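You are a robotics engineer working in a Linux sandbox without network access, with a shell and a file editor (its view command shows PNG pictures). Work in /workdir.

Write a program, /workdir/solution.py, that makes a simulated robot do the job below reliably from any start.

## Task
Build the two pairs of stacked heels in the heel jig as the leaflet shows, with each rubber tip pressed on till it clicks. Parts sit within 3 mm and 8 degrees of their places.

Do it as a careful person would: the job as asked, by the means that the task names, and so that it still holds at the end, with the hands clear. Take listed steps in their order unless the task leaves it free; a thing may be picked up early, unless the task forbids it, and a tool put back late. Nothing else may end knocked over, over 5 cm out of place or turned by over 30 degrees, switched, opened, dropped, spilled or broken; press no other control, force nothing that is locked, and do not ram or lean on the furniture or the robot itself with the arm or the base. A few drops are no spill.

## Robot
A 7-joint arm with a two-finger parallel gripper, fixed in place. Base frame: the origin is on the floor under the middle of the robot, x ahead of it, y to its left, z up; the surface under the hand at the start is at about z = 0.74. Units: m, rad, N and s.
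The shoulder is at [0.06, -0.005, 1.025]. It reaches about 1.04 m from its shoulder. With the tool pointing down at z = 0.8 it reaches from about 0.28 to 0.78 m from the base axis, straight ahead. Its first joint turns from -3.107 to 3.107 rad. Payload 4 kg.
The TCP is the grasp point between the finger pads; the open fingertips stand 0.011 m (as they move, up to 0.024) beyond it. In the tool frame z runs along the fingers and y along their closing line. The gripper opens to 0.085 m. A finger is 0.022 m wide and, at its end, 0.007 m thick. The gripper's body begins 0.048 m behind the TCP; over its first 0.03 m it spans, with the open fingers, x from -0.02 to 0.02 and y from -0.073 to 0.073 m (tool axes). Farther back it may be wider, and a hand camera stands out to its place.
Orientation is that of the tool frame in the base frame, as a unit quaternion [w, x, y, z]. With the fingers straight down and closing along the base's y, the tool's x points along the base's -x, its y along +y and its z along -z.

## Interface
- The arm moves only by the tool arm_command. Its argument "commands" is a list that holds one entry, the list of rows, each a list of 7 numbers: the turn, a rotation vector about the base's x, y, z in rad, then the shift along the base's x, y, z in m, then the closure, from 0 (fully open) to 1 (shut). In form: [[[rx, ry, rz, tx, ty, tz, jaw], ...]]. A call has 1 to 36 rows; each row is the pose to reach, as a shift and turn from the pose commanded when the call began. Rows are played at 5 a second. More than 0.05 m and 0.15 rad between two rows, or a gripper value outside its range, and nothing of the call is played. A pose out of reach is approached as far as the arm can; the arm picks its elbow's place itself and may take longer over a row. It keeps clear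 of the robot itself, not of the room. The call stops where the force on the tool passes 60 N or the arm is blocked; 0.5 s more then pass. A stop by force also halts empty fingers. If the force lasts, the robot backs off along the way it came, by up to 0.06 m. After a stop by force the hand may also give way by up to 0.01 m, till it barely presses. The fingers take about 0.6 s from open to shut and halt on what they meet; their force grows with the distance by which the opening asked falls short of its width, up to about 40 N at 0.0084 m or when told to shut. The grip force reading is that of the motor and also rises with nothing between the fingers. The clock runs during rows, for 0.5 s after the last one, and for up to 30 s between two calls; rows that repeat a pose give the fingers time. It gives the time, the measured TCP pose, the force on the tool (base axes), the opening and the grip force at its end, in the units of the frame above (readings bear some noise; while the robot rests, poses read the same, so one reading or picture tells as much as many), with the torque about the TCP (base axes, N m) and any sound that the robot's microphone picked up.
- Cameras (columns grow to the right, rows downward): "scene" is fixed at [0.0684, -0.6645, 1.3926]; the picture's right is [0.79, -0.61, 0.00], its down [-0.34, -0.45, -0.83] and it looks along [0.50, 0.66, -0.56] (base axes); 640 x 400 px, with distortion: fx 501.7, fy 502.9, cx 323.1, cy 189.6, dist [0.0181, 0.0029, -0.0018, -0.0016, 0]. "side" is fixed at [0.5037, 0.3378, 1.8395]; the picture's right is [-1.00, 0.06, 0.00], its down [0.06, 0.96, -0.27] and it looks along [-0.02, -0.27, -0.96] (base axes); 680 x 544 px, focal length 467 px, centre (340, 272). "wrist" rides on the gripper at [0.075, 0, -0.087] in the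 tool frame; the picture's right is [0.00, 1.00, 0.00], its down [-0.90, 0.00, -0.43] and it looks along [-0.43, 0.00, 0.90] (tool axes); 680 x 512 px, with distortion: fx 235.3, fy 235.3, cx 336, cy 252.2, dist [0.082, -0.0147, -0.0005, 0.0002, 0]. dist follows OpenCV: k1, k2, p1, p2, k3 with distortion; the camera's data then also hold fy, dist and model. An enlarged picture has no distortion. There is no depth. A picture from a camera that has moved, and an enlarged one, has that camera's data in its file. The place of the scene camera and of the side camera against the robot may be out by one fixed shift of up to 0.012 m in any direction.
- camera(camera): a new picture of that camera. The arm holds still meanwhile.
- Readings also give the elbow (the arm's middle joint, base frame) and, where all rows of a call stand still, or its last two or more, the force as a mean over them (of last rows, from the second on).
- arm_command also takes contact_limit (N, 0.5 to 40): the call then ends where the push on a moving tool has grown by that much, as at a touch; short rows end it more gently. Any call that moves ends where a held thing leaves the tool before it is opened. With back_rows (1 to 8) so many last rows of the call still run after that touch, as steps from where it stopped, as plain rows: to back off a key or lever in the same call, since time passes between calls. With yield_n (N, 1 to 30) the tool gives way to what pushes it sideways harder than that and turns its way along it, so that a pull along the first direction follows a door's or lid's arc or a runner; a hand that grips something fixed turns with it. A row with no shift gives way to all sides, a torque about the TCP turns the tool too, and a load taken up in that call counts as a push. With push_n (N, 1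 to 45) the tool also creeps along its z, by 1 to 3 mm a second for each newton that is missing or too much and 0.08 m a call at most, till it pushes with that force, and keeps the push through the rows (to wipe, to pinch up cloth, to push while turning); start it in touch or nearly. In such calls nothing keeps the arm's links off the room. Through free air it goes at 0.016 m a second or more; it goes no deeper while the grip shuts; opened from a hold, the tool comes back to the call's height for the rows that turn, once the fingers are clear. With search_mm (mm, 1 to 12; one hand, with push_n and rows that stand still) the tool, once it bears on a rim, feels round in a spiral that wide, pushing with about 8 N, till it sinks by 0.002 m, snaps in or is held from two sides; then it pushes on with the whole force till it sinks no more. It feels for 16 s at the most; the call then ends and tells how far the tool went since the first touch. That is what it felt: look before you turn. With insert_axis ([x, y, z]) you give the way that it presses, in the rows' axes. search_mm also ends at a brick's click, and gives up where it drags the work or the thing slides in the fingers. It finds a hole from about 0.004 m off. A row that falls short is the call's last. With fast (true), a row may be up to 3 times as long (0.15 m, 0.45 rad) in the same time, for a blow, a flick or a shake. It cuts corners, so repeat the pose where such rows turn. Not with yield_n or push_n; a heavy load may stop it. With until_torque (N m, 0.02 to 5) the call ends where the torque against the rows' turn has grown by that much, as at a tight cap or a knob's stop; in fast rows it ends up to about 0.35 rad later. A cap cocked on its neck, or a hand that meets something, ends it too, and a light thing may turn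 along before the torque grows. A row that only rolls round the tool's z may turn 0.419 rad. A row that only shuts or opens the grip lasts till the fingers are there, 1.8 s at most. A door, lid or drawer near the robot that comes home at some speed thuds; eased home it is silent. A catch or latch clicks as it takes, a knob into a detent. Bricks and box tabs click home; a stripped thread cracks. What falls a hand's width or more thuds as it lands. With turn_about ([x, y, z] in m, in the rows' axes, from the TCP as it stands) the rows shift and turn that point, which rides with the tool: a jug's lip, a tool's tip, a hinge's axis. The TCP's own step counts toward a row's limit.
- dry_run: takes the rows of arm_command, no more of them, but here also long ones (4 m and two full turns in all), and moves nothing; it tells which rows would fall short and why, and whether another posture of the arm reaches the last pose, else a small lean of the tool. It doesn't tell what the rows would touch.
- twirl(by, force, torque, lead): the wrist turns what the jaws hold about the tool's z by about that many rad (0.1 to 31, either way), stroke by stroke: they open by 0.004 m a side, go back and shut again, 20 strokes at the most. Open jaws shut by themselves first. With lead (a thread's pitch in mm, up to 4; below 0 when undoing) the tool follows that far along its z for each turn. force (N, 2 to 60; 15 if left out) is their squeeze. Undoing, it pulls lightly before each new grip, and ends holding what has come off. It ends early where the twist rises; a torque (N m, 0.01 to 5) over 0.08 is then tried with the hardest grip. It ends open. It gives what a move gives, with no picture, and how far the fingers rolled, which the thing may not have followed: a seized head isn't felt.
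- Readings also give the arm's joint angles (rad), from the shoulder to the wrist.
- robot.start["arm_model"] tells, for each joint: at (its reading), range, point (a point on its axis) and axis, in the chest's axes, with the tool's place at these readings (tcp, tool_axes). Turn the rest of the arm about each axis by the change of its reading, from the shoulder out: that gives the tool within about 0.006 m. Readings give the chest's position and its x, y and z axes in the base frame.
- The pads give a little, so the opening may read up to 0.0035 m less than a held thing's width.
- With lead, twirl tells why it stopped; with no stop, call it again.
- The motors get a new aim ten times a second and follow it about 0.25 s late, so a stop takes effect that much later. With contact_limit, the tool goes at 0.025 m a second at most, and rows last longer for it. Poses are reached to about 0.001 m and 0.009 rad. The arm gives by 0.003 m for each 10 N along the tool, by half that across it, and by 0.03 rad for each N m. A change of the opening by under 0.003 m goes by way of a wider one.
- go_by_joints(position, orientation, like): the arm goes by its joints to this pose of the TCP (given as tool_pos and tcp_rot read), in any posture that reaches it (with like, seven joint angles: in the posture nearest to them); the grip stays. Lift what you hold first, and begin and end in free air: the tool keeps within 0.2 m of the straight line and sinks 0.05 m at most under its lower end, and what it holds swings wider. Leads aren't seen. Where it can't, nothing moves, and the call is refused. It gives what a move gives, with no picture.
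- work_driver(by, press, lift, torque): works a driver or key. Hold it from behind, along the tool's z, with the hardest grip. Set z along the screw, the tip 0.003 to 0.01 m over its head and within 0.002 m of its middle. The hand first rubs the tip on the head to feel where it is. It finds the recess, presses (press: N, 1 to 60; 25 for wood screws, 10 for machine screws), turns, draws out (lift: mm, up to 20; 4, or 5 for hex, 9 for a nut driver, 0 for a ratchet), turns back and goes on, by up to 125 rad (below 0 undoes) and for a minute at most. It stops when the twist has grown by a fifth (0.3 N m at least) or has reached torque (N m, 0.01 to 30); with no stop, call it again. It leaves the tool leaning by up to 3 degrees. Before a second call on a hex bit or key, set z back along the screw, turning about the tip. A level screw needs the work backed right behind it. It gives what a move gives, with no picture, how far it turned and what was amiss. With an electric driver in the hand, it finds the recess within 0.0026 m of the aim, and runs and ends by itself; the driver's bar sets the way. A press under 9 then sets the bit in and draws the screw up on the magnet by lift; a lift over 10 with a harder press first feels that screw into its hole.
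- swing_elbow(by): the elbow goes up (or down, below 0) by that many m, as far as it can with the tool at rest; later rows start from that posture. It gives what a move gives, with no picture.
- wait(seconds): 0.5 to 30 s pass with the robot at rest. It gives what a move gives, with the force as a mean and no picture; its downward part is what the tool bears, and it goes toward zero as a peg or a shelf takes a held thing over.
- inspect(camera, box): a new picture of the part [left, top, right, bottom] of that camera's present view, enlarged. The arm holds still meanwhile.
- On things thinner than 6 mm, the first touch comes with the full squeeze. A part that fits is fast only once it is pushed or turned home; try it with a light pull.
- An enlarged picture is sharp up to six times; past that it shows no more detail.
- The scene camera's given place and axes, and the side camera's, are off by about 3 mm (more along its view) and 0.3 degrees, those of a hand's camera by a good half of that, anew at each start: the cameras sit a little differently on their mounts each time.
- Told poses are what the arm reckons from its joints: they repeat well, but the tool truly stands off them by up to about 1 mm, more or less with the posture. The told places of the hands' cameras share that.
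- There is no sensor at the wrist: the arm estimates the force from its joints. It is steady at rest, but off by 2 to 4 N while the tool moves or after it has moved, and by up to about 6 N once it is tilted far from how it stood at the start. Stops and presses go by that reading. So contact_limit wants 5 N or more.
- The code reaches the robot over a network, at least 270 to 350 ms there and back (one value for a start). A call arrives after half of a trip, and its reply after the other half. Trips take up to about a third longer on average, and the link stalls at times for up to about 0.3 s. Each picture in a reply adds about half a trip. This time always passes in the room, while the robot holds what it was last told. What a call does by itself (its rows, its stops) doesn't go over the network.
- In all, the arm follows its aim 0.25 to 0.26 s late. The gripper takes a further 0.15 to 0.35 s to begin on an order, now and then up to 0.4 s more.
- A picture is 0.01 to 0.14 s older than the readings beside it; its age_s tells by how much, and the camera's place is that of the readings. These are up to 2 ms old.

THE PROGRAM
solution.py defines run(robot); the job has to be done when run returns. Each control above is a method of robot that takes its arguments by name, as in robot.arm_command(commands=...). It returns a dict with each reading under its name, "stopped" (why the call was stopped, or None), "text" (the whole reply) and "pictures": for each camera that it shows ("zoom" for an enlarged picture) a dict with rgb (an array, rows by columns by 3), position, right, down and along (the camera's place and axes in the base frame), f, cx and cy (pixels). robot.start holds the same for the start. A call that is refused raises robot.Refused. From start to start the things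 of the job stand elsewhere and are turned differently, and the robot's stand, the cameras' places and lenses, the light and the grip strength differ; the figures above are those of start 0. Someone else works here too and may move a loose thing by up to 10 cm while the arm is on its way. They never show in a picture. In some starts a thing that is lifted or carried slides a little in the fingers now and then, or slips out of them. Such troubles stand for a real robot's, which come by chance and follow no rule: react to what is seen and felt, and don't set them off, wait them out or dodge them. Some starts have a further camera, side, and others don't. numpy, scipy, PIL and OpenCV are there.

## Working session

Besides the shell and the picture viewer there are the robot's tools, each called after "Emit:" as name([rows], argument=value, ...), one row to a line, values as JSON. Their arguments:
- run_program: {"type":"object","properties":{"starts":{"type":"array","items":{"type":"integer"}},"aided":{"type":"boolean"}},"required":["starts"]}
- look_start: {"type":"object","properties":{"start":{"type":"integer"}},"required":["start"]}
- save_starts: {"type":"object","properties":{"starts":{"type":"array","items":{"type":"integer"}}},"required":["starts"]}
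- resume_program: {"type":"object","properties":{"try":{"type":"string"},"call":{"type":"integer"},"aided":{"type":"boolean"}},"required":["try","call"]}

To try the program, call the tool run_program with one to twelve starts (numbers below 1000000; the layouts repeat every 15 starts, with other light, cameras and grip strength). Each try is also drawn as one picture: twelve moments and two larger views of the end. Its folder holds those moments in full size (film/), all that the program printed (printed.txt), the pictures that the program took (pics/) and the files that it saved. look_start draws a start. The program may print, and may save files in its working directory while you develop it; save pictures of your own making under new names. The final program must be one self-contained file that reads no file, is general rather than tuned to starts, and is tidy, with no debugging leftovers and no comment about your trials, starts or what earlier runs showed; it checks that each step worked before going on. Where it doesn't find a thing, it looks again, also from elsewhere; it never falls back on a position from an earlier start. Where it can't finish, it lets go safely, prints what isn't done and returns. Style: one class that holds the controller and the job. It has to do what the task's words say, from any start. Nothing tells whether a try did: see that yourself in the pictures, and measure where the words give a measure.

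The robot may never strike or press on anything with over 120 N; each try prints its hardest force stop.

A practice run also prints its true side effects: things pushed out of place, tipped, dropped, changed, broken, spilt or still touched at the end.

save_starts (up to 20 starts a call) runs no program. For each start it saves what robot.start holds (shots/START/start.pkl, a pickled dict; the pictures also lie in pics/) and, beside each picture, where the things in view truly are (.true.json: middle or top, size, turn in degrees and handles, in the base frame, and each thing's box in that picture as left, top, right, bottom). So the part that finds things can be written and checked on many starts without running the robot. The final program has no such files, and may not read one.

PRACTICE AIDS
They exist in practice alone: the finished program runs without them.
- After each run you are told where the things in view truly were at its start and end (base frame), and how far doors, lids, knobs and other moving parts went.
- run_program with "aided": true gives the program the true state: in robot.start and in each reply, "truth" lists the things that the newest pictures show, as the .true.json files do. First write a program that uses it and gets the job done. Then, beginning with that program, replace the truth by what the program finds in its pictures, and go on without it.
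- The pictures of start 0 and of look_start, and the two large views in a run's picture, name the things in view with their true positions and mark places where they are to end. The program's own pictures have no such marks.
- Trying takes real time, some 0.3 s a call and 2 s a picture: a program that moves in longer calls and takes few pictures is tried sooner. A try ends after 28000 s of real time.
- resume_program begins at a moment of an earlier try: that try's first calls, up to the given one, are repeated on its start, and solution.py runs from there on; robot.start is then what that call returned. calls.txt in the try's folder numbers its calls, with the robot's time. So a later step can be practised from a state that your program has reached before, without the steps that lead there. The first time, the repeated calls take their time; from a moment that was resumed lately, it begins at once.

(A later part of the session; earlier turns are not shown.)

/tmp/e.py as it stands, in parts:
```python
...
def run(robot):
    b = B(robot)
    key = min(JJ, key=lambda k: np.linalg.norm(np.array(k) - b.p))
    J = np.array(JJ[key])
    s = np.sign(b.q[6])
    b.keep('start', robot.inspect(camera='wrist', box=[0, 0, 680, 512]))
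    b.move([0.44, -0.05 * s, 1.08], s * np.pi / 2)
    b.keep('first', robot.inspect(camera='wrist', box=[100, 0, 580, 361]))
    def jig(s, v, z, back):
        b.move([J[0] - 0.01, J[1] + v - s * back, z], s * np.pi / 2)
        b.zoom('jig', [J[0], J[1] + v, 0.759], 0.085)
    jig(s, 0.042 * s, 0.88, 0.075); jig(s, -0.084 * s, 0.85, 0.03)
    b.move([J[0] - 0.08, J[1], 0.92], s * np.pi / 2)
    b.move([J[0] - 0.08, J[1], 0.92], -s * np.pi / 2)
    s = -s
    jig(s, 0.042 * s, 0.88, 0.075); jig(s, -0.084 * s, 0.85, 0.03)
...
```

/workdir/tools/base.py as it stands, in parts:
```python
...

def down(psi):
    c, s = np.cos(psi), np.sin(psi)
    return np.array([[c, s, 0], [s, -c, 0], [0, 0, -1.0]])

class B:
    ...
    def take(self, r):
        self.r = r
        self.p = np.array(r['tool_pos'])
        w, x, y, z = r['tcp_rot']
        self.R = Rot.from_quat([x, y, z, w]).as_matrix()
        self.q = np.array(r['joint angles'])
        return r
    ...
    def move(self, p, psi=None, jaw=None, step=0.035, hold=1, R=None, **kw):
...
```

Emit:
run_program(starts=[0,1,2,3,4,5,6,7], aided=true)

```text
start 0: the program ran to its end; ended at 47 s after 28 calls; force stops 0; side effects: none; picture: runs/006_start0/film.png
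truly, at the start (base frame, m): red heel core middle [0.483, 0.289, 0.767], turned 153.0 degrees; cream heel lift middle [0.499, 0.2, 0.744], turned -90.0 degrees; brown heel lift middle [0.479, 0.017, 0.744], turned -33.0 degrees; red heel core middle [0.782, -0.341, 0.767], turned 163.0 degrees; cream heel lift middle [0.451, -0.068, 0.744], turned -25.0 degrees; brown heel lift middle [0.543, 0.104, 0.744], turned -150.0 degrees; black heel core middle [0.597, -0.264, 0.767], turned -99.0 degrees; orange heel lift middle [0.468, 0.11, 0.744], turned -175.0 degrees; grey heel lift middle [0.505, -0.312, 0.744], turned 74.0 degrees; black heel core middle [0.583, 0.468, 0.767], turned -87.0 degrees; orange heel lift middle [0.5, -0.156, 0.744], turned 127.0 degrees; grey heel lift middle [0.718, 0.283, 0.744], turned 43.0 degrees; rubber heel tip middle [0.625, 0.345, 0.744], turned -130.0 degrees; rubber heel tip middle [0.554, -0.383, 0.744], turned -14.0 degrees; rubber heel tip middle [0.491, 0.431, 0.744], turned 2.0 degrees; rubber heel tip middle [0.563, 0.002, 0.744], turned 35.0 degrees
truly, at the end (base frame, m): red heel core middle [0.483, 0.289, 0.767], turned 153.0 degrees; cream heel lift middle [0.499, 0.2, 0.744], turned -90.0 degrees; brown heel lift middle [0.479, 0.017, 0.744], turned -33.0 degrees; red heel core middle [0.782, -0.341, 0.767], turned 163.0 degrees; cream heel lift middle [0.451, -0.068, 0.744], turned -25.0 degrees; brown heel lift middle [0.543, 0.104, 0.744], turned -150.0 degrees; black heel core middle [0.597, -0.264, 0.767], turned -99.0 degrees; orange heel lift middle [0.468, 0.11, 0.744], turned -175.0 degrees; grey heel lift middle [0.505, -0.312, 0.744], turned 74.0 degrees; black heel core middle [0.583, 0.468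, 0.767], turned -87.0 degrees; orange heel lift middle [0.5, -0.156, 0.744], turned 127.0 degrees; grey heel lift middle [0.718, 0.283, 0.744], turned 43.0 degrees; rubber heel tip middle [0.625, 0.345, 0.744], turned -130.0 degrees; rubber heel tip middle [0.554, -0.383, 0.744], turned -14.0 degrees; rubber heel tip middle [0.491, 0.431, 0.744], turned 2.0 degrees; rubber heel tip middle [0.563, 0.002, 0.744], turned 35.0 degrees
t=4.0 move [0.44 0.05 1.08] -1.57 err mm [-0.4  0.   0.3] mrad [-4. -1.  6.] F [0.3, -0.2, 1.6] w 0.0852 0.0 q [ 0.18  0.17  0.06  1.56 -0.    1.41 -1.69]
t=7.2 move [0.619 0.041 0.88 ] -1.57 err mm [ 0.2 -0.9 -1. ] mrad [-0.  6. -6.] F [0.6, -0.5, -0.8] w 0.0852 0.0 q [ 0.12  0.74  0.09  1.32 -0.07  1.09 -1.6 ]
t=9.4 move [0.619 0.122 0.85 ] -1.57 err mm [0.1 0.8 0.8] mrad [ 3. -6. -3.] F [1.3, -1.0, 0.4] w 0.0852 0.1 q [ 0.26  0.79  0.1   1.31 -0.08  1.03 -1.73]
t=12.2 move [0.549 0.008 0.92 ] -1.57 err mm [-0.7 -0.5  0.2] mrad [ 0.  0. -1.] F [2.3, -1.2, -0.8] w 0.0852 0.0 q [ 0.07  0.54  0.09  1.56 -0.05  1.05 -1.54]
t=18.7 move [0.549 0.008 0.92 ] 1.57 err mm [ 0.8  0.  -0.1] mrad [-0. -3.  6.] F [1.8, 1.4, 1.1] w 0.0852 0.0 q [-0.42  0.65 -0.72  1.53  0.46  1.13  1.18]
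t=20.4 move [ 0.619 -0.025  0.88 ] 1.57 err mm [-0.6  0.2 -0.1] mrad [-6.  6. -3.] F [-0.3, -3.0, 0.9] w 0.0852 0.1 q [-0.38  0.84 -0.65  1.3   0.52  1.18  1.25]
t=22.6 move [ 0.619 -0.106  0.85 ] 1.57 err mm [ 0.7  0.  -0.5] mrad [ 3. -3. -3.] F [2.3, 0.4, 0.4] w 0.0852 0.1 q [-0.51  0.89 -0.64  1.3   0.54  1.12  1.39]
t=25.6 move [ 0.509 -0.022  1.05 ] 1.57 err mm [-0.8  0.6  0.8] mrad [ 4. -1.  6.] F [1.7, 0.7, 1.6] w 0.0852 0.1 q [-0.57  0.45 -0.81  1.41  0.32  1.42  1.34]
t=29.7 move [0.4619 0.0069 0.9918] 0.02 err mm [ 0.  -0.6 -0.3] mrad [-1.  3. -3.] F [1.7, -1.0, 0.1] w 0.0852 0.2 q [-0.36  0.26 -0.47  1.78  0.14  1.05 -0.14]
t=32.9 move [0.4729 0.2711 0.9918] 0.58 err mm [ 0.8 -0.   0.2] mrad [-1.  6.  2.] F [-0.1, -2.0, 1.5] w 0.0852 0.0 q [ 0.16  0.51 -0.66  1.48  0.34  1.18 -0.28]
t=35.8 move [0.6232 0.3832 0.9803] 0.6 err mm [-0.1  0.1 -0.7] mrad [-1. -5. -2.] F [1.0, -1.1, 2.3] w 0.0852 0.2 q [ 0.37  0.82 -0.56  0.96  0.47  1.19 -0.24]
t=39.8 move [0.4619 0.0069 0.9918] 0.02 err mm [-0.7  0.3  0.8] mrad [ 7. -1.  5.] F [1.8, -1.9, 1.0] w 0.0852 0.1 q [-0.41  0.26 -0.52  1.78  0.15  1.04 -0.14]
t=42.4 move [ 0.472  -0.2565  0.9918] -0.56 err mm [ 0.5 -1.  -0.1] mrad [-4.  1. -5.] F [0.4, -0.1, 0.7] w 0.0852 0.1 q [-0.74  0.42 -0.26  1.52  0.13  1.12 -0.12]
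t=45.5 move [ 0.6328 -0.3752  0.9918] -0.58 err mm [ 0.5  1.  -0.4] mrad [1. 1. 1.] F [-0.6, -1.6, -0.5] w 0.0852 0.1 q [-0.62  0.97 -0.19  0.49  0.16  1.6  -0.04]

start 1: the program ran to its end; ended at 46 s after 28 calls; force stops 0; side effects: none; picture: runs/006_start1/film.png
truly, at the start (base frame, m): red heel core middle [0.603, 0.311, 0.767], turned -84.0 degrees; cream heel lift middle [0.447, 0.27, 0.744], turned -136.0 degrees; brown heel lift middle [0.502, -0.162, 0.744], turned -2.0 degrees; red heel core middle [0.539, -0.247, 0.767], turned 87.0 degrees; cream heel lift middle [0.523, -0.382, 0.744], turned 180.0 degrees; brown heel lift middle [0.597, 0.398, 0.744], turned 55.0 degrees; black heel core middle [0.649, -0.256, 0.767], turned -55.0 degrees; orange heel lift middle [0.426, 0.473, 0.744], turned 162.0 degrees; grey heel lift middle [0.447, -0.32, 0.744], turned -5.0 degrees; black heel core middle [0.718, 0.403, 0.767], turned 131.0 degrees; orange heel lift middle [0.465, -0.074, 0.744], turned -73.0 degrees; grey heel lift middle [0.503, 0.351, 0.744], turned -89.0 degrees; rubber heel tip middle [0.519, 0.52, 0.744], turned -12.0 degrees; rubber heel tip middle [0.386, -0.07, 0.744], turned -51.0 degrees; rubber heel tip middle [0.436, 0.177, 0.744], turned -71.0 degrees; rubber heel tip middle [0.415, 0.01, 0.744], turned -124.0 degrees
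truly, at the end (base frame, m): red heel core middle [0.603, 0.311, 0.767], turned -84.0 degrees; cream heel lift middle [0.447, 0.27, 0.744], turned -136.0 degrees; brown heel lift middle [0.502, -0.162, 0.744], turned -2.0 degrees; red heel core middle [0.539, -0.247, 0.767], turned 87.0 degrees; cream heel lift middle [0.523, -0.382, 0.744], turned 180.0 degrees; brown heel lift middle [0.597, 0.398, 0.744], turned 55.0 degrees; black heel core middle [0.649, -0.256, 0.767], turned -55.0 degrees; orange heel lift middle [0.426, 0.473, 0.744], turned 162.0 degrees; grey heel lift middle [0.447, -0.32, 0.744], turned -5.0 degrees; black heel core middle [0.718, 0.403, 0.767], turned 131.0 degrees; orange heel lift middle [0.465, -0.074, 0.744], turned -73.0 degrees; grey heel lift middle [0.503, 0.351, 0.744], turned -89.0 degrees; rubber heel tip middle [0.519, 0.52, 0.744], turned -12.0 degrees; rubber heel tip middle [0.386, -0.07, 0.744], turned -51.0 degrees; rubber heel tip middle [0.436, 0.177, 0.744], turned -71.0 degrees; rubber heel tip middle [0.415, 0.01, 0.744], turned -124.0 degrees
t=3.8 move [ 0.44 -0.05  1.08] 1.57 err mm [ 0.4 -0.8 -0.2] mrad [-1.  1.  0.] F [-1.8, 0.6, -0.4] w 0.0853 0.1 q [ 0.08  0.17  0.26  1.56 -0.04  1.41  1.75]
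t=7.0 move [0.571 0.026 0.88 ] 1.57 err mm [ 0.4  0.8 -0.2] mrad [0. 3. 0.] F [-0.7, -1.3, -0.6] w 0.0853 0.0 q [ 0.18  0.64  0.21  1.52 -0.14  1.    1.64]
t=9.3 move [ 0.571 -0.055  0.85 ] 1.57 err mm [-0.8 -0.8  0.4] mrad [ 3. -3. -3.] F [-1.3, -1.4, -1.3] w 0.0853 0.1 q [ 0.02  0.68  0.22  1.56 -0.18  0.92  1.83]
t=11.9 move [0.501 0.059 0.92 ] 1.57 err mm [0.2 0.8 0.1] mrad [-4. -1.  7.] F [-3.2, -4.2, -0.5] w 0.0853 0.0 q [ 0.28  0.45  0.21  1.71 -0.1   0.99  1.54]
t=18.4 move [0.501 0.059 0.92 ] -1.57 err mm [ 0.1  0.3 -0.5] mrad [-8. -0. -6.] F [0.3, -2.5, -0.9] w 0.0853 0.1 q [ 0.8   0.62  1.04  1.73 -0.58  1.13 -1.15]
t=20.0 move [0.571 0.092 0.88 ] -1.57 err mm [-0.3 -0.6  0. ] mrad [3. 3. 3.] F [-2.1, -1.4, -1.5] w 0.0853 0.1 q [ 0.69  0.8   0.94  1.52 -0.68  1.18 -1.2 ]
t=22.2 move [0.571 0.173 0.85 ] -1.57 err mm [0.  0.7 0.4] mrad [1. 1. 3.] F [-2.5, -0.1, -1.4] w 0.0853 0.1 q [ 0.82  0.88  0.92  1.47 -0.74  1.16 -1.34]
t=25.1 move [0.461 0.089 1.05 ] -1.57 err mm [ 0.1 -0.6 -0.1] mrad [ 6. -3. -6.] F [-0.4, -1.5, -1.1] w 0.0853 0.1 q [ 1.02  0.39  1.18  1.58 -0.37  1.41 -1.39]
t=29.3 move [0.4145 0.0497 0.9918] 0.14 err mm [0.3 0.1 0.2] mrad [-2. -5. -1.] F [-1.9, -1.4, 0.6] w 0.0853 0.0 q [ 0.86  0.13  0.82  1.94 -0.12  1.02  0.15]
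t=32.5 move [0.4299 0.3154 0.9918] 0.71 err mm [0.1 0.2 0. ] mrad [3. 7. 2.] F [-0.5, -2.8, 0.0] w 0.0853 0.0 q [ 1.09  0.44  0.58  1.54 -0.28  1.16  0.25]
t=35.4 move [0.5892 0.4363 0.9918] 0.69 err mm [-0.3 -0.4 -1. ] mrad [-2. -5.  1.] F [-0.6, -0.7, 0.0] w 0.0853 0.1 q [ 0.8   0.97  0.49  0.52 -0.41  1.62  0.12]
t=39.6 move [0.4145 0.0497 0.9918] 0.14 err mm [-0.5  0.5  0.8] mrad [6. 3. 1.] F [-1.9, -2.2, -1.4] w 0.0853 0.0 q [ 0.83  0.14  0.8   1.94 -0.13  1.03  0.16]
t=42.4 move [ 0.4227 -0.2076  0.9918] -0.52 err mm [ 0.3 -0.7 -0.4] mrad [-3.  3. -3.] F [-1.0, 0.1, 0.6] w 0.0853 0.1 q [ 0.25  0.36  1.04  1.77 -0.37  1.12  0.38]
t=45.1 move [ 0.584  -0.3256  0.9918] -0.56 err mm [-0.3 -0.   0.7] mrad [-3. -3.  6.] F [-3.5, -0.7, -1.3] w 0.0853 0.0 q [-0.2   0.81  0.87  1.01 -0.62  1.46  0.35]

start 2: the program ran to its end; ended at 48 s after 28 calls; force stops 0; side effects: none; picture: runs/006_start2/film.png
truly, at the start (base frame, m): red heel core middle [0.8, 0.377, 0.767], turned -52.0 degrees; cream heel lift middle [0.502, -0.046, 0.744], turned 179.0 degrees; brown heel lift middle [0.821, -0.442, 0.744], turned -165.0 degrees; red heel core middle [0.717, -0.386, 0.767], turned -99.0 degrees; cream heel lift middle [0.621, -0.465, 0.744], turned 144.0 degrees; brown heel lift middle [0.655, 0.233, 0.744], turned 30.0 degrees; black heel core middle [0.519, -0.278, 0.767], turned -108.0 degrees; orange heel lift middle [0.514, 0.349, 0.744], turned -47.0 degrees; grey heel lift middle [0.597, -0.385, 0.744], turned 69.0 degrees; black heel core middle [0.621, 0.361, 0.767], turned 174.0 degrees; orange heel lift middle [0.518, -0.485, 0.744], turned 39.0 degrees; grey heel lift middle [0.512, 0.227, 0.744], turned 74.0 degrees; rubber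 heel tip middle [0.56, 0.153, 0.744], turned -179.0 degrees; rubber heel tip middle [0.617, -0.282, 0.744], turned 116.0 degrees; rubber heel tip middle [0.572, -0.079, 0.744], turned -126.0 degrees; rubber heel tip middle [0.693, -0.273, 0.744], turned 34.0 degrees
truly, at the end (base frame, m): red heel core middle [0.8, 0.377, 0.767], turned -52.0 degrees; cream heel lift middle [0.502, -0.046, 0.744], turned 179.0 degrees; brown heel lift middle [0.821, -0.442, 0.744], turned -165.0 degrees; red heel core middle [0.717, -0.386, 0.767], turned -99.0 degrees; cream heel lift middle [0.621, -0.465, 0.744], turned 144.0 degrees; brown heel lift middle [0.655, 0.233, 0.744], turned 30.0 degrees; black heel core middle [0.519, -0.278, 0.767], turned -108.0 degrees; orange heel lift middle [0.514, 0.349, 0.744], turned -47.0 degrees; grey heel lift middle [0.597, -0.385, 0.744], turned 69.0 degrees; black heel core middle [0.621, 0.361, 0.767], turned 174.0 degrees; orange heel lift middle [0.518, -0.485, 0.744], turned 39.0 degrees; grey heel lift middle [0.512, 0.227, 0.744], turned 74.0 degrees; rubber heel tip middle [0.56, 0.153, 0.744], turned -179.0 degrees; rubber heel tip middle [0.617, -0.282, 0.744], turned 116.0 degrees; rubber heel tip middle [0.572, -0.079, 0.744], turned -126.0 degrees; rubber heel tip middle [0.693, -0.273, 0.744], turned 34.0 degrees
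t=4.1 move [0.44 0.05 1.08] -1.57 err mm [-0.3  0.3  0.3] mrad [-3. -0.  3.] F [-2.2, -0.5, 0.8] w 0.0852 0.1 q [ 0.28  0.17  0.18  1.56 -0.03  1.41 -1.67]
t=7.6 move [ 0.667 -0.003  0.88 ] -1.57 err mm [ 0.3 -0.5 -0.1] mrad [ 1. -1.  3.] F [-1.6, 0.6, 1.2] w 0.0852 0.1 q [ 0.08  0.84  0.19  1.11 -0.16  1.2  -1.46]
t=9.9 move [0.667 0.078 0.85 ] -1.57 err mm [-0.4  0.7 -0.2] mrad [ 1.  1. -7.] F [-1.1, -0.6, 1.3] w 0.0852 0.2 q [ 0.22  0.89  0.2   1.12 -0.17  1.15 -1.6 ]
t=12.5 move [ 0.597 -0.036  0.92 ] -1.57 err mm [ 0.4 -1.1  0.6] mrad [ 0. -3. -0.] F [-1.2, 0.0, 0.9] w 0.0852 0.1 q [ 0.05  0.65  0.21  1.36 -0.14  1.15 -1.39]
t=19.1 move [ 0.597 -0.036  0.92 ] 1.57 err mm [-0.1  0.  -1.2] mrad [-0. -6.  1.] F [-0.1, 0.5, 0.3] w 0.0852 0.2 q [-0.38  0.72 -0.57  1.35  0.4   1.18  1.34]
t=20.8 move [ 0.667 -0.069  0.88 ] 1.57 err mm [ 0.   0.5 -0.1] mrad [0. 6. 3.] F [-1.6, -0.7, 1.2] w 0.0852 0.1 q [-0.34  0.92 -0.53  1.06  0.43  1.27  1.43]
t=23.2 move [ 0.667 -0.15   0.85 ] 1.57 err mm [ 0.3 -0.7  0.7] mrad [-3. -3. -7.] F [-2.1, 0.9, 1.7] w 0.0852 0.2 q [-0.45  0.98 -0.51  1.03  0.45  1.23  1.56]
t=26.2 move [ 0.557 -0.066  1.05 ] 1.57 err mm [-0.6  1.1  0.1] mrad [ 1. -4.  3.] F [-0.1, -2.0, -0.4] w 0.0852 0.1 q [-0.49  0.54 -0.64  1.22  0.31  1.47  1.46]
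t=30.4 move [ 0.51   -0.0313  0.9918] -0.07 err mm [-0.2  0.3 -0.1] mrad [ 3. -3.  2.] F [0.1, 0.1, 1.0] w 0.0852 0.0 q [-0.28  0.34 -0.28  1.64  0.1   1.08 -0.09]
t=33.8 move [0.5172 0.2335 0.9918] 0.47 err mm [ 0.6 -0.7 -0.3] mrad [-1.  5. -2.] F [-1.5, -0.6, -1.0] w 0.0852 0.1 q [ 0.18  0.52 -0.46  1.41  0.24  1.19 -0.19]
t=36.6 move [0.6678 0.3447 0.9803] 0.52 err mm [-0.1  0.7 -0.4] mrad [-3. -1.  6.] F [0.2, 0.7, 0.7] w 0.0852 0.0 q [ 0.37  0.85 -0.4   0.85  0.34  1.22 -0.15]
t=40.7 move [ 0.51   -0.0313  0.9918] -0.07 err mm [-0.  -0.8  0.7] mrad [ 3. -5. -2.] F [-1.4, -0.4, 0.1] w 0.0852 0.0 q [-0.32  0.34 -0.33  1.64  0.13  1.08 -0.12]
t=43.4 move [ 0.5207 -0.2994  0.9918] -0.58 err mm [-0.4 -0.5 -0.5] mrad [ 2. -5. -4.] F [-1.0, 0.9, 1.1] w 0.0852 0.0 q [-0.64  0.55 -0.1   1.29  0.05  1.21 -0.04]
t=46.3 move [ 0.671  -0.4116  0.9803] -0.59 err mm [1.  0.9 0.4] mrad [-2.  7.  3.] F [-0.4, 1.1, -0.1] w 0.0852 0.1 q [-0.61  0.96 -0.09  0.57  0.08  1.35 -0.03]

start 3: the program ran to its end; ended at 46 s after 28 calls; force stops 0; side effects: none; picture: runs/006_start3/film.png
truly, at the start (base frame, m): red heel core middle [0.641, 0.392, 0.767], turned -9.0 degrees; cream heel lift middle [0.546, 0.352, 0.744], turned 114.0 degrees; brown heel lift middle [0.428, 0.07, 0.744], turned 23.0 degrees; red heel core middle [0.542, -0.252, 0.767], turned 108.0 degrees; cream heel lift middle [0.437, -0.142, 0.744], turned 107.0 degrees; brown heel lift middle [0.4, 0.54, 0.744], turned -5.0 degrees; black heel core middle [0.664, -0.179, 0.767], turned 153.0 degrees; orange heel lift middle [0.454, 0.361, 0.744], turned 6.0 degrees; grey heel lift middle [0.378, -0.288, 0.744], turned 117.0 degrees; black heel core middle [0.555, 0.44, 0.767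], turned -100.0 degrees; orange heel lift middle [0.359, -0.129, 0.744], turned -75.0 degrees; grey heel lift middle [0.483, 0.563, 0.744], turned 86.0 degrees; rubber heel tip middle [0.386, 0.175, 0.744], turned 31.0 degrees; rubber heel tip middle [0.416, -0.025, 0.744], turned -110.0 degrees; rubber heel tip middle [0.454, 0.451, 0.744], turned 38.0 degrees; rubber heel tip middle [0.571, -0.173, 0.744], turned -178.0 degrees
truly, at the end (base frame, m): red heel core middle [0.641, 0.392, 0.767], turned -9.0 degrees; cream heel lift middle [0.546, 0.352, 0.744], turned 114.0 degrees; brown heel lift middle [0.428, 0.07, 0.744], turned 23.0 degrees; red heel core middle [0.542, -0.252, 0.767], turned 108.0 degrees; cream heel lift middle [0.437, -0.142, 0.744], turned 107.0 degrees; brown heel lift middle [0.4, 0.54, 0.744], turned -5.0 degrees; black heel core middle [0.664, -0.179, 0.767], turned 153.0 degrees; orange heel lift middle [0.454, 0.361, 0.744], turned 6.0 degrees; grey heel lift middle [0.378, -0.288, 0.744], turned 117.0 degrees; black heel core middle [0.555, 0.44, 0.767], turned -100.0 degrees; orange heel lift middle [0.359, -0.129, 0.744], turned -75.0 degrees; grey heel lift middle [0.483, 0.563, 0.744], turned 86.0 degrees; rubber heel tip middle [0.386, 0.175, 0.744], turned 31.0 degrees; rubber heel tip middle [0.416, -0.025, 0.744], turned -110.0 degrees; rubber heel tip middle [0.454, 0.451, 0.744], turned 38.0 degrees; rubber heel tip middle [0.571, -0.173, 0.744], turned -178.0 degrees
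t=3.8 move [ 0.44 -0.05  1.08] 1.57 err mm [-0.1 -0.3  0.4] mrad [-0. -3. -3.] F [-0.1, 0.0, -0.4] w 0.0851 0.1 q [-0.65  0.23 -0.66  1.54  0.14  1.42  1.56]
t=6.8 move [0.522 0.073 0.88 ] 1.57 err mm [ 0.2  0.2 -1.1] mrad [-1.  4.  6.] F [-0.2, -0.5, 0.7] w 0.0851 0.0 q [-0.21  0.64 -0.58  1.66  0.4   0.97  1.07]
t=8.9 move [ 0.522 -0.008  0.85 ] 1.57 err mm [-0.2 -0.3  0.3] mrad [ 4. -1. -3.] F [-0.2, 1.0, 0.1] w 0.0851 0.1 q [-0.38  0.66 -0.56  1.73  0.43  0.88  1.21]
t=11.4 move [0.452 0.106 0.92 ] 1.57 err mm [-0.7  0.   0.2] mrad [ 1. -4. -3.] F [-0.1, 0.4, -1.1] w 0.0851 0.0 q [-0.2   0.45 -0.64  1.82  0.32  0.97  0.99]
t=17.9 move [0.452 0.106 0.92 ] -1.57 err mm [0.6 0.1 0.2] mrad [  7. -10.   7.] F [-0.6, -0.2, 0.3] w 0.0851 0.0 q [ 0.36  0.37  0.14  1.85 -0.07  0.92 -1.76]
t=19.5 move [0.522 0.139 0.88 ] -1.57 err mm [-0.1 -0.1 -0.9] mrad [-3.  6. -3.] F [0.0, 0.4, -0.1] w 0.0851 0.0 q [ 0.36  0.58  0.11  1.63 -0.07  0.94 -1.8 ]
t=21.7 move [0.522 0.22  0.85 ] -1.57 err mm [-0.1  0.6  0.5] mrad [ 0.  0. -0.] F [-0.2, -0.4, -0.4] w 0.0851 0.1 q [ 0.51  0.68  0.11  1.56 -0.09  0.91 -1.94]
t=24.6 move [0.412 0.136 1.05 ] -1.57 err mm [ 0.3 -0.9  0.6] mrad [ 1. -1. -3.] F [-0.3, 0.8, -0.4] w 0.0851 0.2 q [ 0.48  0.17  0.15  1.66 -0.03  1.31 -1.9 ]
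t=28.9 move [0.3674 0.0876 0.9918] 0.28 err mm [0.2 0.5 0.2] mrad [ 2. -3. -0.] F [-0.2, 0.6, 0.2] w 0.0851 0.0 q [ 0.3   0.03  0.03  2.02 -0.    1.    0.01]
t=32.2 move [0.3866 0.3565 0.9918] 0.83 err mm [-0.6  0.3 -0.7] mrad [-7. -3.  3.] F [0.4, 0.7, -0.6] w 0.0851 0.1 q [ 0.68  0.41 -0.23  1.53  0.12  1.13 -0.09]
t=35.0 move [0.5443 0.4788 0.9918] 0.78 err mm [ 0.9 -0.5 -0.2] mrad [-1.  5. -1.] F [0.1, -0.5, 0.0] w 0.0851 0.1 q [ 0.74  0.96 -0.17  0.52  0.14  1.59 -0.04]
t=39.2 move [0.3674 0.0876 0.9918] 0.28 err mm [-1.2 -0.   0.4] mrad [ 5. -5. -0.] F [-1.6, 0.5, 0.3] w 0.0851 0.1 q [ 0.25  0.03 -0.02  2.02 -0.    1.    0.01]
t=41.8 move [ 0.3725 -0.163   0.9918] -0.48 err mm [ 0.2 -0.4  0.4] mrad [3. 2. 2.] F [0.2, 0.6, 0.9] w 0.0851 0.0 q [-0.16  0.11  0.36  1.94 -0.05  1.02  0.07]
t=44.5 move [ 0.5342 -0.2799  0.9918] -0.53 err mm [ 0.5  0.5 -0.3] mrad [-4.  3.  0.] F [-0.8, 0.6, 0.1] w 0.0851 0.1 q [-0.32  0.56  0.36  1.3  -0.21  1.23  0.16]

start 4: the program ran to its end; ended at 45 s after 28 calls; force stops 0; side effects: none; picture: runs/006_start4/film.png
truly, at the start (base frame, m): red heel core middle [0.706, 0.222, 0.767], turned -159.0 degrees; cream heel lift middle [0.647, 0.335, 0.744], turned 126.0 degrees; brown heel lift middle [0.386, -0.161, 0.744], turned -44.0 degrees; red heel core middle [0.676, -0.363, 0.767], turned -111.0 degrees; cream heel lift middle [0.465, -0.251, 0.744], turned -100.0 degrees; brown heel lift middle [0.444, -0.013, 0.744], turned 7.0 degrees; black heel core middle [0.55, -0.352, 0.767], turned -78.0 degrees; orange heel lift middle [0.614, 0.201, 0.744], turned -151.0 degrees; grey heel lift middle [0.551, -0.459, 0.744], turned -46.0 degrees; black heel core middle [0.496, 0.247, 0.767],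 turned 32.0 degrees; orange heel lift middle [0.449, -0.334, 0.744], turned 3.0 degrees; grey heel lift middle [0.549, 0.406, 0.744], turned 88.0 degrees; rubber heel tip middle [0.441, 0.161, 0.744], turned 84.0 degrees; rubber heel tip middle [0.595, -0.264, 0.744], turned -64.0 degrees; rubber heel tip middle [0.481, -0.113, 0.744], turned 53.0 degrees; rubber heel tip middle [0.47, 0.089, 0.744], turned -38.0 degrees
truly, at the end (base frame, m): red heel core middle [0.706, 0.222, 0.767], turned -159.0 degrees; cream heel lift middle [0.647, 0.335, 0.744], turned 126.0 degrees; brown heel lift middle [0.386, -0.161, 0.744], turned -44.0 degrees; red heel core middle [0.676, -0.363, 0.767], turned -111.0 degrees; cream heel lift middle [0.465, -0.251, 0.744], turned -100.0 degrees; brown heel lift middle [0.444, -0.013, 0.744], turned 7.0 degrees; black heel core middle [0.55, -0.352, 0.767], turned -78.0 degrees; orange heel lift middle [0.614, 0.201, 0.744], turned -151.0 degrees; grey heel lift middle [0.551, -0.459, 0.744], turned -46.0 degrees; black heel core middle [0.496, 0.247, 0.767], turned 32.0 degrees; orange heel lift middle [0.449, -0.334, 0.744], turned 3.0 degrees; grey heel lift middle [0.549, 0.406, 0.744], turned 88.0 degrees; rubber heel tip middle [0.441, 0.161, 0.744], turned 84.0 degrees; rubber heel tip middle [0.595, -0.264, 0.744], turned -64.0 degrees; rubber heel tip middle [0.481, -0.113, 0.744], turned 53.0 degrees; rubber heel tip middle [0.47, 0.089, 0.744], turned -38.0 degrees
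t=3.8 move [ 0.44 -0.05  1.08] 1.57 err mm [-0.6 -0.6 -0.5] mrad [ 3. -0.  0.] F [0.3, -1.0, -0.8] w 0.0852 0.0 q [-0.12  0.17  0.02  1.56 -0.01  1.41  1.71]
t=6.7 move [ 0.574 -0.066  0.88 ] 1.57 err mm [0.4 0.6 0. ] mrad [-3.  0.  3.] F [-0.9, -1.3, -0.6] w 0.0852 0.0 q [-0.11  0.65  0.03  1.5  -0.02  1.    1.72]
t=8.8 move [ 0.574 -0.147  0.85 ] 1.57 err mm [-0.1 -0.4  0. ] mrad [ 0.  3. -6.] F [0.9, -1.6, -0.8] w 0.0852 0.0 q [-0.27  0.72  0.02  1.46 -0.02  0.96  1.86]
t=11.4 move [ 0.504 -0.033  0.92 ] 1.57 err mm [-0.3  0.8  0.6] mrad [-3. -6.  3.] F [1.0, -0.2, -0.6] w 0.0852 0.1 q [-0.08  0.45 -0.01  1.71  0.    0.98  1.65]
t=17.9 move [ 0.504 -0.033  0.92 ] -1.57 err mm [ 0.6 -0.7 -0.2] mrad [-4. -1. -0.] F [0.5, -0.4, -0.9] w 0.0852 0.1 q [ 0.46  0.54  0.8   1.73 -0.43  1.06 -1.09]
t=19.5 move [ 0.574 -0.     0.88 ] -1.57 err mm [ 0.2  0.2 -0.1] mrad [ 0. -3. -0.] F [-1.0, -0.2, 0.3] w 0.0852 0.1 q [ 0.44  0.73  0.75  1.54 -0.54  1.09 -1.13]
t=21.7 move [0.574 0.081 0.85 ] -1.57 err mm [-0.2  0.5 -0.5] mrad [ 0. -3. -1.] F [-0.6, -1.7, -0.8] w 0.0852 0.0 q [ 0.57  0.78  0.72  1.54 -0.57  1.03 -1.27]
t=24.6 move [ 0.464 -0.003  1.05 ] -1.57 err mm [-0.5 -0.2  0.8] mrad [ 0.  0. -1.] F [-0.3, -0.8, -1.2] w 0.0852 0.0 q [ 0.65  0.29  0.89  1.6  -0.23  1.36 -1.31]
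t=28.5 move [ 0.4171 -0.0278  0.9918] -0.08 err mm [ 0.4 -0.6  0.2] mrad [-5.  3.  1.] F [-0.2, -1.2, 0.1] w 0.0852 0.0 q [ 0.49  0.13  0.64  1.93 -0.09  1.02  0.12]
t=31.8 move [0.4272 0.2312 0.9918] 0.56 err mm [-0.4  0.8 -0.3] mrad [ 0. -2. -0.] F [0.3, -0.8, 0.2] w 0.0852 0.1 q [ 0.84  0.29  0.36  1.71 -0.12  1.07  0.12]
t=34.5 move [0.588  0.3499 0.9918] 0.59 err mm [ 0.2 -0.5 -0.1] mrad [3. 0. 2.] F [1.8, 0.2, -0.2] w 0.0852 0.0 q [ 0.71  0.78  0.33  0.9  -0.24  1.41  0.13]
t=38.4 move [ 0.4171 -0.0278  0.9918] -0.08 err mm [-0.4 -0.1  0. ] mrad [-0.  7.  2.] F [0.4, 1.2, -0.2] w 0.0852 0.2 q [ 0.45  0.13  0.61  1.93 -0.09  1.02  0.12]
t=41.0 move [ 0.4312 -0.2915  0.9918] -0.67 err mm [ 0.8  0.  -0.3] mrad [-2. -3. -3.] F [0.7, 0.3, -0.8] w 0.0852 0.2 q [-0.1   0.45  0.85  1.6  -0.39  1.16  0.35]
t=43.8 move [ 0.591  -0.4119  0.9918] -0.66 err mm [-0.2 -0.  -0.5] mrad [-3.  2. -1.] F [0.3, 0.5, -1.0] w 0.0852 0.0 q [-0.47  0.94  0.71  0.64 -0.57  1.59  0.2 ]

start 5: the program ran to its end; ended at 46 s after 28 calls; force stops 0; side effects: none; picture: runs/006_start5/film.png
truly, at the start (base frame, m): red heel core middle [0.591, 0.222, 0.767], turned 97.0 degrees; cream heel lift middle [0.389, 0.15, 0.744], turned 60.0 degrees; brown heel lift middle [0.559, -0.38, 0.744], turned -32.0 degrees; red heel core middle [0.564, -0.518, 0.767], turned 45.0 degrees; cream heel lift middle [0.399, -0.293, 0.744], turned 132.0 degrees; brown heel lift middle [0.483, 0.296, 0.744], turned -115.0 degrees; black heel core middle [0.507, -0.28, 0.767], turned -156.0 degrees; orange heel lift middle [0.385, 0.245, 0.744], turned -172.0 degrees; grey heel lift middle [0.474, -0.431, 0.744], turned -125.0 degrees; black heel core middle [0.499, 0.382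, 0.767], turned 174.0 degrees; orange heel lift middle [0.399, -0.497, 0.744], turned -177.0 degrees; grey heel lift middle [0.416, 0.075, 0.744], turned -86.0 degrees; rubber heel tip middle [0.614, 0.352, 0.744], turned -54.0 degrees; rubber heel tip middle [0.328, -0.21, 0.744], turned -77.0 degrees; rubber heel tip middle [0.44, -0.082, 0.744], turned 35.0 degrees; rubber heel tip middle [0.427, -0.199, 0.744], turned -114.0 degrees
truly, at the end (base frame, m): red heel core middle [0.591, 0.222, 0.767], turned 97.0 degrees; cream heel lift middle [0.389, 0.15, 0.744], turned 60.0 degrees; brown heel lift middle [0.559, -0.38, 0.744], turned -32.0 degrees; red heel core middle [0.564, -0.518, 0.767], turned 45.0 degrees; cream heel lift middle [0.399, -0.293, 0.744], turned 132.0 degrees; brown heel lift middle [0.483, 0.296, 0.744], turned -115.0 degrees; black heel core middle [0.507, -0.28, 0.767], turned -156.0 degrees; orange heel lift middle [0.385, 0.245, 0.744], turned -172.0 degrees; grey heel lift middle [0.474, -0.431, 0.744], turned -125.0 degrees; black heel core middle [0.499, 0.382, 0.767], turned 174.0 degrees; orange heel lift middle [0.399, -0.497, 0.744], turned -177.0 degrees; grey heel lift middle [0.416, 0.075, 0.744], turned -86.0 degrees; rubber heel tip middle [0.614, 0.352, 0.744], turned -54.0 degrees; rubber heel tip middle [0.328, -0.21, 0.744], turned -77.0 degrees; rubber heel tip middle [0.44, -0.082, 0.744], turned 35.0 degrees; rubber heel tip middle [0.427, -0.199, 0.744], turned -114.0 degrees
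t=3.9 move [0.44 0.05 1.08] -1.57 err mm [-0.4  0.3  0.3] mrad [ 0. -6. -0.] F [-1.2, -0.7, 0.0] w 0.0852 0.1 q [ 0.42  0.17  0.35  1.57 -0.06  1.41 -1.64]
t=7.0 move [ 0.52  -0.009  0.88 ] -1.57 err mm [ 0.6 -0.6 -0.6] mrad [-0.  6. -0.] F [-0.7, -0.5, 1.4] w 0.0852 0.1 q [ 0.2   0.55  0.34  1.71 -0.22  0.92 -1.35]
t=9.2 move [0.52  0.072 0.85 ] -1.57 err mm [ 0.1 -0.1 -0.2] mrad [-1.  4. -0.] F [-0.5, -0.6, 0.1] w 0.0852 0.1 q [ 0.36  0.61  0.32  1.73 -0.24  0.85 -1.51]
t=11.8 move [ 0.45  -0.042  0.92 ] -1.57 err mm [-0.3  0.2  0.4] mrad [ 1. -1.  1.] F [-0.7, -0.1, 0.5] w 0.0852 0.1 q [ 0.18  0.35  0.38  1.89 -0.16  0.93 -1.29]
t=18.4 move [ 0.45  -0.042  0.92 ] 1.57 err mm [ 0.2 -0.1  0.2] mrad [ 1.  1. -3.] F [0.0, 0.1, 1.1] w 0.0852 0.1 q [-0.36  0.37 -0.33  1.87  0.14  0.93  1.53]
t=20.0 move [ 0.52  -0.075  0.88 ] 1.57 err mm [ 0.2  0.6 -0.3] mrad [0. 3. 3.] F [-0.3, 0.4, 0.8] w 0.0852 0.1 q [-0.35  0.57 -0.29  1.68  0.2   0.92  1.56]
t=22.3 move [ 0.52  -0.156  0.85 ] 1.57 err mm [-0.1 -0.9 -0.2] mrad [0. 3. 1.] F [-0.2, 1.8, 0.9] w 0.0852 0.1 q [-0.51  0.65 -0.28  1.64  0.22  0.88  1.72]
t=25.3 move [ 0.41  -0.072  1.05 ] 1.57 err mm [-0.4  0.8  0.6] mrad [-4. -1. -3.] F [-0.6, -0.1, 0.2] w 0.0852 0.0 q [-0.52  0.14 -0.37  1.7   0.06  1.31  1.71]
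t=29.5 move [ 0.3633 -0.0344  0.9918] -0.11 err mm [ 0.   0.1 -0.4] mrad [1. 1. 1.] F [-0.1, -0.5, -0.2] w 0.0852 0.1 q [-0.4   0.01 -0.29  2.05  0.    1.    0.  ]
t=32.7 move [0.3749 0.2196 0.9918] 0.61 err mm [-0.   0.1 -0.1] mrad [-4. -6. -4.] F [-0.1, 0.0, 0.6] w 0.0852 0.0 q [ 0.1   0.23 -0.62  1.84  0.17  1.03 -0.18]
t=35.6 move [0.5353 0.339  0.9918] 0.62 err mm [ 0.9 -0.2 -0.4] mrad [3. 2. 1.] F [-1.4, 0.4, 1.0] w 0.0852 0.1 q [ 0.35  0.7  -0.55  1.13  0.36  1.32 -0.23]
t=39.6 move [ 0.3633 -0.0344  0.9918] -0.11 err mm [-1.2  0.3  0.5] mrad [-2. -5.  5.] F [0.5, 0.3, 0.7] w 0.0852 0.1 q [-0.42  0.   -0.3   2.05 -0.    1.    0.01]
t=42.3 move [ 0.3807 -0.2964  0.9918] -0.75 err mm [ 0.3 -1.1 -0.3] mrad [ 3.  2. -4.] F [-0.2, 0.4, 0.5] w 0.0852 0.1 q [-0.76  0.3  -0.02  1.69  0.    1.07 -0.  ]
t=45.1 move [ 0.5394 -0.4179  0.9918] -0.72 err mm [0.5 0.7 0.2] mrad [-0. -2.  1.] F [-2.2, -1.0, 1.0] w 0.0852 0.1 q [-0.72  0.78  0.    0.87 -0.    1.4   0.  ]

start 6: the program ran to its end; ended at 47 s after 28 calls; force stops 0; side effects: none; picture: runs/006_start6/film.png
truly, at the start (base frame, m): red heel core middle [0.423, 0.126, 0.767], turned -131.0 degrees; cream heel lift middle [0.504, 0.362, 0.744], turned 80.0 degrees; brown heel lift middle [0.52, -0.44, 0.744], turned 139.0 degrees; red heel core middle [0.629, -0.4, 0.767], turned 160.0 degrees; cream heel lift middle [0.437, -0.38, 0.744], turned -119.0 degrees; brown heel lift middle [0.72, 0.276, 0.744], turned 175.0 degrees; black heel core middle [0.435, -0.504, 0.767], turned -20.0 degrees; orange heel lift middle [0.612, 0.278, 0.744], turned 32.0 degrees; grey heel lift middle [0.477, -0.205, 0.744], turned -154.0 degrees; black heel core middle [0.43, 0.34, 0.767],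 turned -2.0 degrees; orange heel lift middle [0.537, -0.291, 0.744], turned -117.0 degrees; grey heel lift middle [0.637, 0.393, 0.744], turned -78.0 degrees; rubber heel tip middle [0.515, 0.197, 0.744], turned -111.0 degrees; rubber heel tip middle [0.424, -0.12, 0.744], turned 101.0 degrees; rubber heel tip middle [0.409, 0.036, 0.744], turned 111.0 degrees; rubber heel tip middle [0.495, -0.11, 0.744], turned -1.0 degrees
truly, at the end (base frame, m): red heel core middle [0.423, 0.126, 0.767], turned -131.0 degrees; cream heel lift middle [0.504, 0.362, 0.744], turned 80.0 degrees; brown heel lift middle [0.52, -0.44, 0.744], turned 139.0 degrees; red heel core middle [0.629, -0.4, 0.767], turned 160.0 degrees; cream heel lift middle [0.437, -0.38, 0.744], turned -119.0 degrees; brown heel lift middle [0.72, 0.276, 0.744], turned 175.0 degrees; black heel core middle [0.435, -0.504, 0.767], turned -20.0 degrees; orange heel lift middle [0.612, 0.278, 0.744], turned 32.0 degrees; grey heel lift middle [0.477, -0.205, 0.744], turned -154.0 degrees; black heel core middle [0.43, 0.34, 0.767], turned -2.0 degrees; orange heel lift middle [0.537, -0.291, 0.744], turned -117.0 degrees; grey heel lift middle [0.637, 0.393, 0.744], turned -78.0 degrees; rubber heel tip middle [0.515, 0.197, 0.744], turned -111.0 degrees; rubber heel tip middle [0.424, -0.12, 0.744], turned 101.0 degrees; rubber heel tip middle [0.409, 0.036, 0.744], turned 111.0 degrees; rubber heel tip middle [0.495, -0.11, 0.744], turned -1.0 degrees
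t=4.0 move [0.44 0.05 1.08] -1.57 err mm [ 0.   0.2 -0.3] mrad [-4.  1. -3.] F [0.6, 0.7, 0.4] w 0.0853 0.1 q [-0.3   0.22 -0.55  1.54  0.12  1.42 -1.83]
t=7.3 move [ 0.571 -0.008  0.88 ] -1.57 err mm [-0.2 -0.9  0.4] mrad [ 4. -1.  6.] F [0.3, 1.2, 0.1] w 0.0853 0.0 q [-0.29  0.68 -0.45  1.51  0.32  1.02 -1.81]
t=9.5 move [0.571 0.073 0.85 ] -1.57 err mm [0.7 0.5 0. ] mrad [ 0.  0. -3.] F [-0.6, 0.8, -0.4] w 0.0853 0.0 q [-0.1   0.73 -0.4   1.52  0.33  0.95 -1.97]
t=12.1 move [ 0.501 -0.041  0.92 ] -1.57 err mm [-0.8 -0.3 -0.3] mrad [ 1. -1. -3.] F [-1.0, 2.5, 0.3] w 0.0853 0.1 q [-0.41  0.49 -0.46  1.71  0.25  1.   -1.71]
t=18.7 move [ 0.501 -0.041  0.92 ] 1.57 err mm [ 0.2  0.5 -0.1] mrad [ 3. -6.  7.] F [-0.2, -0.4, -1.4] w 0.0853 0.0 q [-0.82  0.82 -1.28  1.69  0.83  1.27  0.93]
t=20.4 move [ 0.571 -0.074  0.88 ] 1.57 err mm [0.2 0.2 0.1] mrad [ 1.  7. -3.] F [-0.4, 0.7, -0.9] w 0.0853 0.0 q [-0.71  0.97 -1.16  1.47  0.9   1.31  1.04]
t=22.6 move [ 0.571 -0.155  0.85 ] 1.57 err mm [-0.2 -0.6  0.1] mrad [-3. -6. -1.] F [0.0, -0.1, 0.1] w 0.0853 0.0 q [-0.85  1.04 -1.16  1.45  0.97  1.28  1.17]
t=25.6 move [ 0.461 -0.071  1.05 ] 1.57 err mm [-0.1  1.  -0.1] mrad [-3.  0. -1.] F [0.8, 1.5, 0.1] w 0.0853 0.0 q [-1.01  0.63 -1.46  1.54  0.63  1.53  1.12]
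t=29.9 move [ 0.4142 -0.0345  0.9918] -0.1 err mm [-0.3 -1.1 -0.1] mrad [ 4.  1. -1.] F [-0.9, 1.4, -0.1] w 0.0853 0.1 q [-1.    0.26 -1.08  1.9   0.28  1.04 -0.28]
t=33.1 move [0.4238 0.2238 0.9918] 0.55 err mm [-0.1  0.7 -0.2] mrad [-3. -3.  4.] F [-0.1, 1.5, 0.3] w 0.0853 0.1 q [-0.2   0.49 -1.11  1.7   0.51  1.17 -0.48]
t=36.0 move [0.5848 0.3423 0.9918] 0.58 err mm [ 0.2 -0.3 -0.1] mrad [1. 2. 3.] F [-1.2, -0.1, 0.0] w 0.0853 0.0 q [ 0.26  0.89 -0.9   0.9   0.68  1.5  -0.34]
t=40.0 move [ 0.4142 -0.0345  0.9918] -0.1 err mm [ 0.2 -0.   0.2] mrad [ 2. -7. -3.] F [-0.6, 1.2, -0.2] w 0.0853 0.0 q [-1.    0.25 -1.08  1.91  0.27  1.03 -0.29]
t=42.7 move [ 0.4288 -0.2987  0.9918] -0.68 err mm [ 0.2 -0.8 -0.2] mrad [-1. -1.  1.] F [-0.2, 2.5, -0.1] w 0.0853 0.1 q [-1.19  0.49 -0.77  1.55  0.39  1.16 -0.33]
t=45.6 move [ 0.5884 -0.4193  0.9918] -0.67 err mm [-0.   1.2  0.3] mrad [ 2.  4. -7.] F [-0.8, 2.7, -0.6] w 0.0853 0.0 q [-0.82  0.98 -0.63  0.57  0.53  1.6  -0.18]

start 7: the program ran to its end; ended at 45 s after 28 calls; force stops 0; side effects: none; picture: runs/006_start7/film.png
truly, at the start (base frame, m): red heel core middle [0.642, 0.363, 0.767], turned -83.0 degrees; cream heel lift middle [0.466, 0.54, 0.744], turned 62.0 degrees; brown heel lift middle [0.539, -0.254, 0.744], turned -111.0 degrees; red heel core middle [0.744, -0.281, 0.767], turned -36.0 degrees; cream heel lift middle [0.624, -0.189, 0.744], turned 167.0 degrees; brown heel lift middle [0.499, 0.392, 0.744], turned 55.0 degrees; black heel core middle [0.571, -0.108, 0.767], turned -88.0 degrees; orange heel lift middle [0.747, 0.44, 0.744], turned 39.0 degrees; grey heel lift middle [0.541, -0.365, 0.744], turned -63.0 degrees; black heel core middle [0.611, 0.448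, 0.767], turned 148.0 degrees; orange heel lift middle [0.493, -0.028, 0.744], turned -36.0 degrees; grey heel lift middle [0.446, 0.265, 0.744], turned 1.0 degrees; rubber heel tip middle [0.444, 0.143, 0.744], turned 112.0 degrees; rubber heel tip middle [0.747, -0.178, 0.744], turned -22.0 degrees; rubber heel tip middle [0.535, 0.2, 0.744], turned 27.0 degrees; rubber heel tip middle [0.533, 0.088, 0.744], turned 86.0 degrees
truly, at the end (base frame, m): red heel core middle [0.642, 0.363, 0.767], turned -83.0 degrees; cream heel lift middle [0.466, 0.54, 0.744], turned 62.0 degrees; brown heel lift middle [0.539, -0.254, 0.744], turned -111.0 degrees; red heel core middle [0.744, -0.281, 0.767], turned -36.0 degrees; cream heel lift middle [0.624, -0.189, 0.744], turned 167.0 degrees; brown heel lift middle [0.499, 0.392, 0.744], turned 55.0 degrees; black heel core middle [0.571, -0.108, 0.767], turned -88.0 degrees; orange heel lift middle [0.747, 0.44, 0.744], turned 39.0 degrees; grey heel lift middle [0.541, -0.365, 0.744], turned -63.0 degrees; black heel core middle [0.611, 0.448, 0.767], turned 148.0 degrees; orange heel lift middle [0.493, -0.028, 0.744], turned -36.0 degrees; grey heel lift middle [0.446, 0.265, 0.744], turned 1.0 degrees; rubber heel tip middle [0.444, 0.143, 0.744], turned 112.0 degrees; rubber heel tip middle [0.747, -0.178, 0.744], turned -22.0 degrees; rubber heel tip middle [0.535, 0.2, 0.744], turned 27.0 degrees; rubber heel tip middle [0.533, 0.088, 0.744], turned 86.0 degrees
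t=3.9 move [ 0.44 -0.05  1.08] 1.57 err mm [0. 0. 0.] mrad [-1.  4.  1.] F [-0.2, -0.2, -1.2] w 0.0851 0.1 q [ 2.01 -0.4   1.77  1.58  0.4   1.49  1.3 ]
t=7.3 move [0.617 0.072 0.88 ] 1.57 err mm [-0.2  0.3 -0.5] mrad [-0. -3.  0.] F [-0.3, 0.8, 0.7] w 0.0851 0.0 q [ 2.76 -0.93  2.17  1.34  0.77  1.26  0.94]
t=9.6 move [ 0.617 -0.009  0.85 ] 1.57 err mm [ 0.2 -0.9  0.2] mrad [ 1. -1.  0.] F [-0.4, 0.4, 0.5] w 0.0851 0.1 q [ 2.61 -0.96  2.18  1.4   0.81  1.2   1.05]
t=12.2 move [0.547 0.105 0.92 ] 1.57 err mm [-0.1  0.6  0.7] mrad [-0. -3.  0.] F [0.2, 0.0, 0.2] w 0.0851 0.1 q [ 2.74 -0.76  2.11  1.54  0.68  1.22  0.83]
t=18.8 move [0.547 0.105 0.92 ] -1.57 err mm [ 0.1 -0.4 -0.5] mrad [-1. -7. -3.] F [-0.3, 0.2, 0.0] w 0.0851 0.0 q [ 2.86 -0.65  2.4   1.54  0.48  1.12 -2.14]
t=20.5 move [0.617 0.138 0.88 ] -1.57 err mm [-0.2  0.4  0. ] mrad [ 1.  4. -0.] F [-0.4, -0.5, 0.0] w 0.0851 0.0 q [ 2.98 -0.88  2.4   1.28  0.59  1.21 -2.18]
t=22.7 move [0.617 0.219 0.85 ] -1.57 err mm [-0.3 -0.1 -0.5] mrad [ 1.  4. -3.] F [0.1, 0.0, 0.6] w 0.0851 0.0 q [ 3.06 -1.05  2.16  1.2   0.84  1.3  -2.43]
t=25.9 move [0.507 0.135 1.05 ] -1.57 err mm [ 0.4 -0.1  1.2] mrad [ 4. -1.  7.] F [-0.3, 0.6, -0.5] w 0.0851 0.0 q [ 2.71 -0.62  1.9   1.39  0.59  1.53 -2.33]
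t=30.3 move [0.4615 0.0903 0.9918] 0.22 err mm [ 0.3  0.1 -0.5] mrad [ 5. -3. -0.] F [1.7, 0.7, 0.8] w 0.0851 0.1 q [ 2.42 -0.88  1.38  1.8   0.93  1.51 -0.92]
t=33.1 move [0.4763 0.361  0.9918] 0.71 err mm [ -3.2 -51.2  -0.7] mrad [  2.  -2. -94.] F [0.1, -0.4, -0.4] w 0.0851 0.1 q [ 3.06 -0.93  1.61  1.46  0.99  1.54 -0.75]
t=34.8 move [0.626  0.4739 0.9803] 0.7 err mm [-152.1 -163.6   10.8] mrad [-102.  135.  -78.] F [0.5, -0.4, -0.8] w 0.0851 0.0 q [ 3.06 -0.92  1.63  1.45  0.98  1.53 -0.74]
t=37.9 move [0.4615 0.0903 0.9918] 0.22 err mm [-0.1  0.3  0.7] mrad [ 0.  1. -0.] F [-0.2, 0.0, -0.4] w 0.0851 0.1 q [ 2.41 -0.82  1.45  1.79  0.88  1.45 -0.86]
t=40.5 move [ 0.4651 -0.1691  0.9918] -0.4 err mm [ 0.1 -0.7 -0.1] mrad [ 3. -1.  3.] F [0.4, 0.1, -0.4] w 0.0851 0.1 q [ 1.86 -0.88  1.46  1.71  0.94  1.5  -0.86]
t=43.4 move [ 0.627  -0.2849  0.9918] -0.47 err mm [0.6 0.9 0.1] mrad [-6.  0.  1.] F [-0.4, 0.5, 0.5] w 0.0851 0.0 q [ 2.24 -1.07  1.71  0.91  1.13  1.69 -0.48]
```

```bash
cd /workdir; python3 - <<'EOF'
s=open('/tmp/e.py').read()
s=s.replace("""    b.move([0.44, -0.05 * s, 1.08], s * np.pi / 2)
""","""    x, y, z, w = Rot.from_matrix(down(s * np.pi / 2)).as_quat()
    b.take(robot.go_by_joints(position=[0.44, -0.05 * s, 1.08], orientation=[w, x, y, z], like=[0, 0.17, 0, 1.56, 0, 1.41, s * 1.6]))
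    print(b.r['text'])
    b.move([0.44, -0.05 * s, 1.08], s * np.pi / 2)
""")
s=s.replace("    s = -s\n","    s = -s\n    b.take(robot.swing_elbow(by=0.2)); print(b.r['text'])\n")
s+="    print(robot.dry_run(commands=[[[0,0,0,0.1,0,-0.2,0],[0,0,0,0.3,0,-0.2,0]]]))\n"
open('/tmp/e.py','w').write(s)
b=open('tools/base.py').read()
b=b.replace("def down(psi):","""_f = open('log.txt', 'w')
def print(*a):
    _f.write(' '.join(map(str, a)) + '\\n'); _f.flush()

def down(psi):""")
open('tools/base.py','w').write(b)
EOF
cat tools/base.py /tmp/e.py > solution.py
```

```text
(no output)
```

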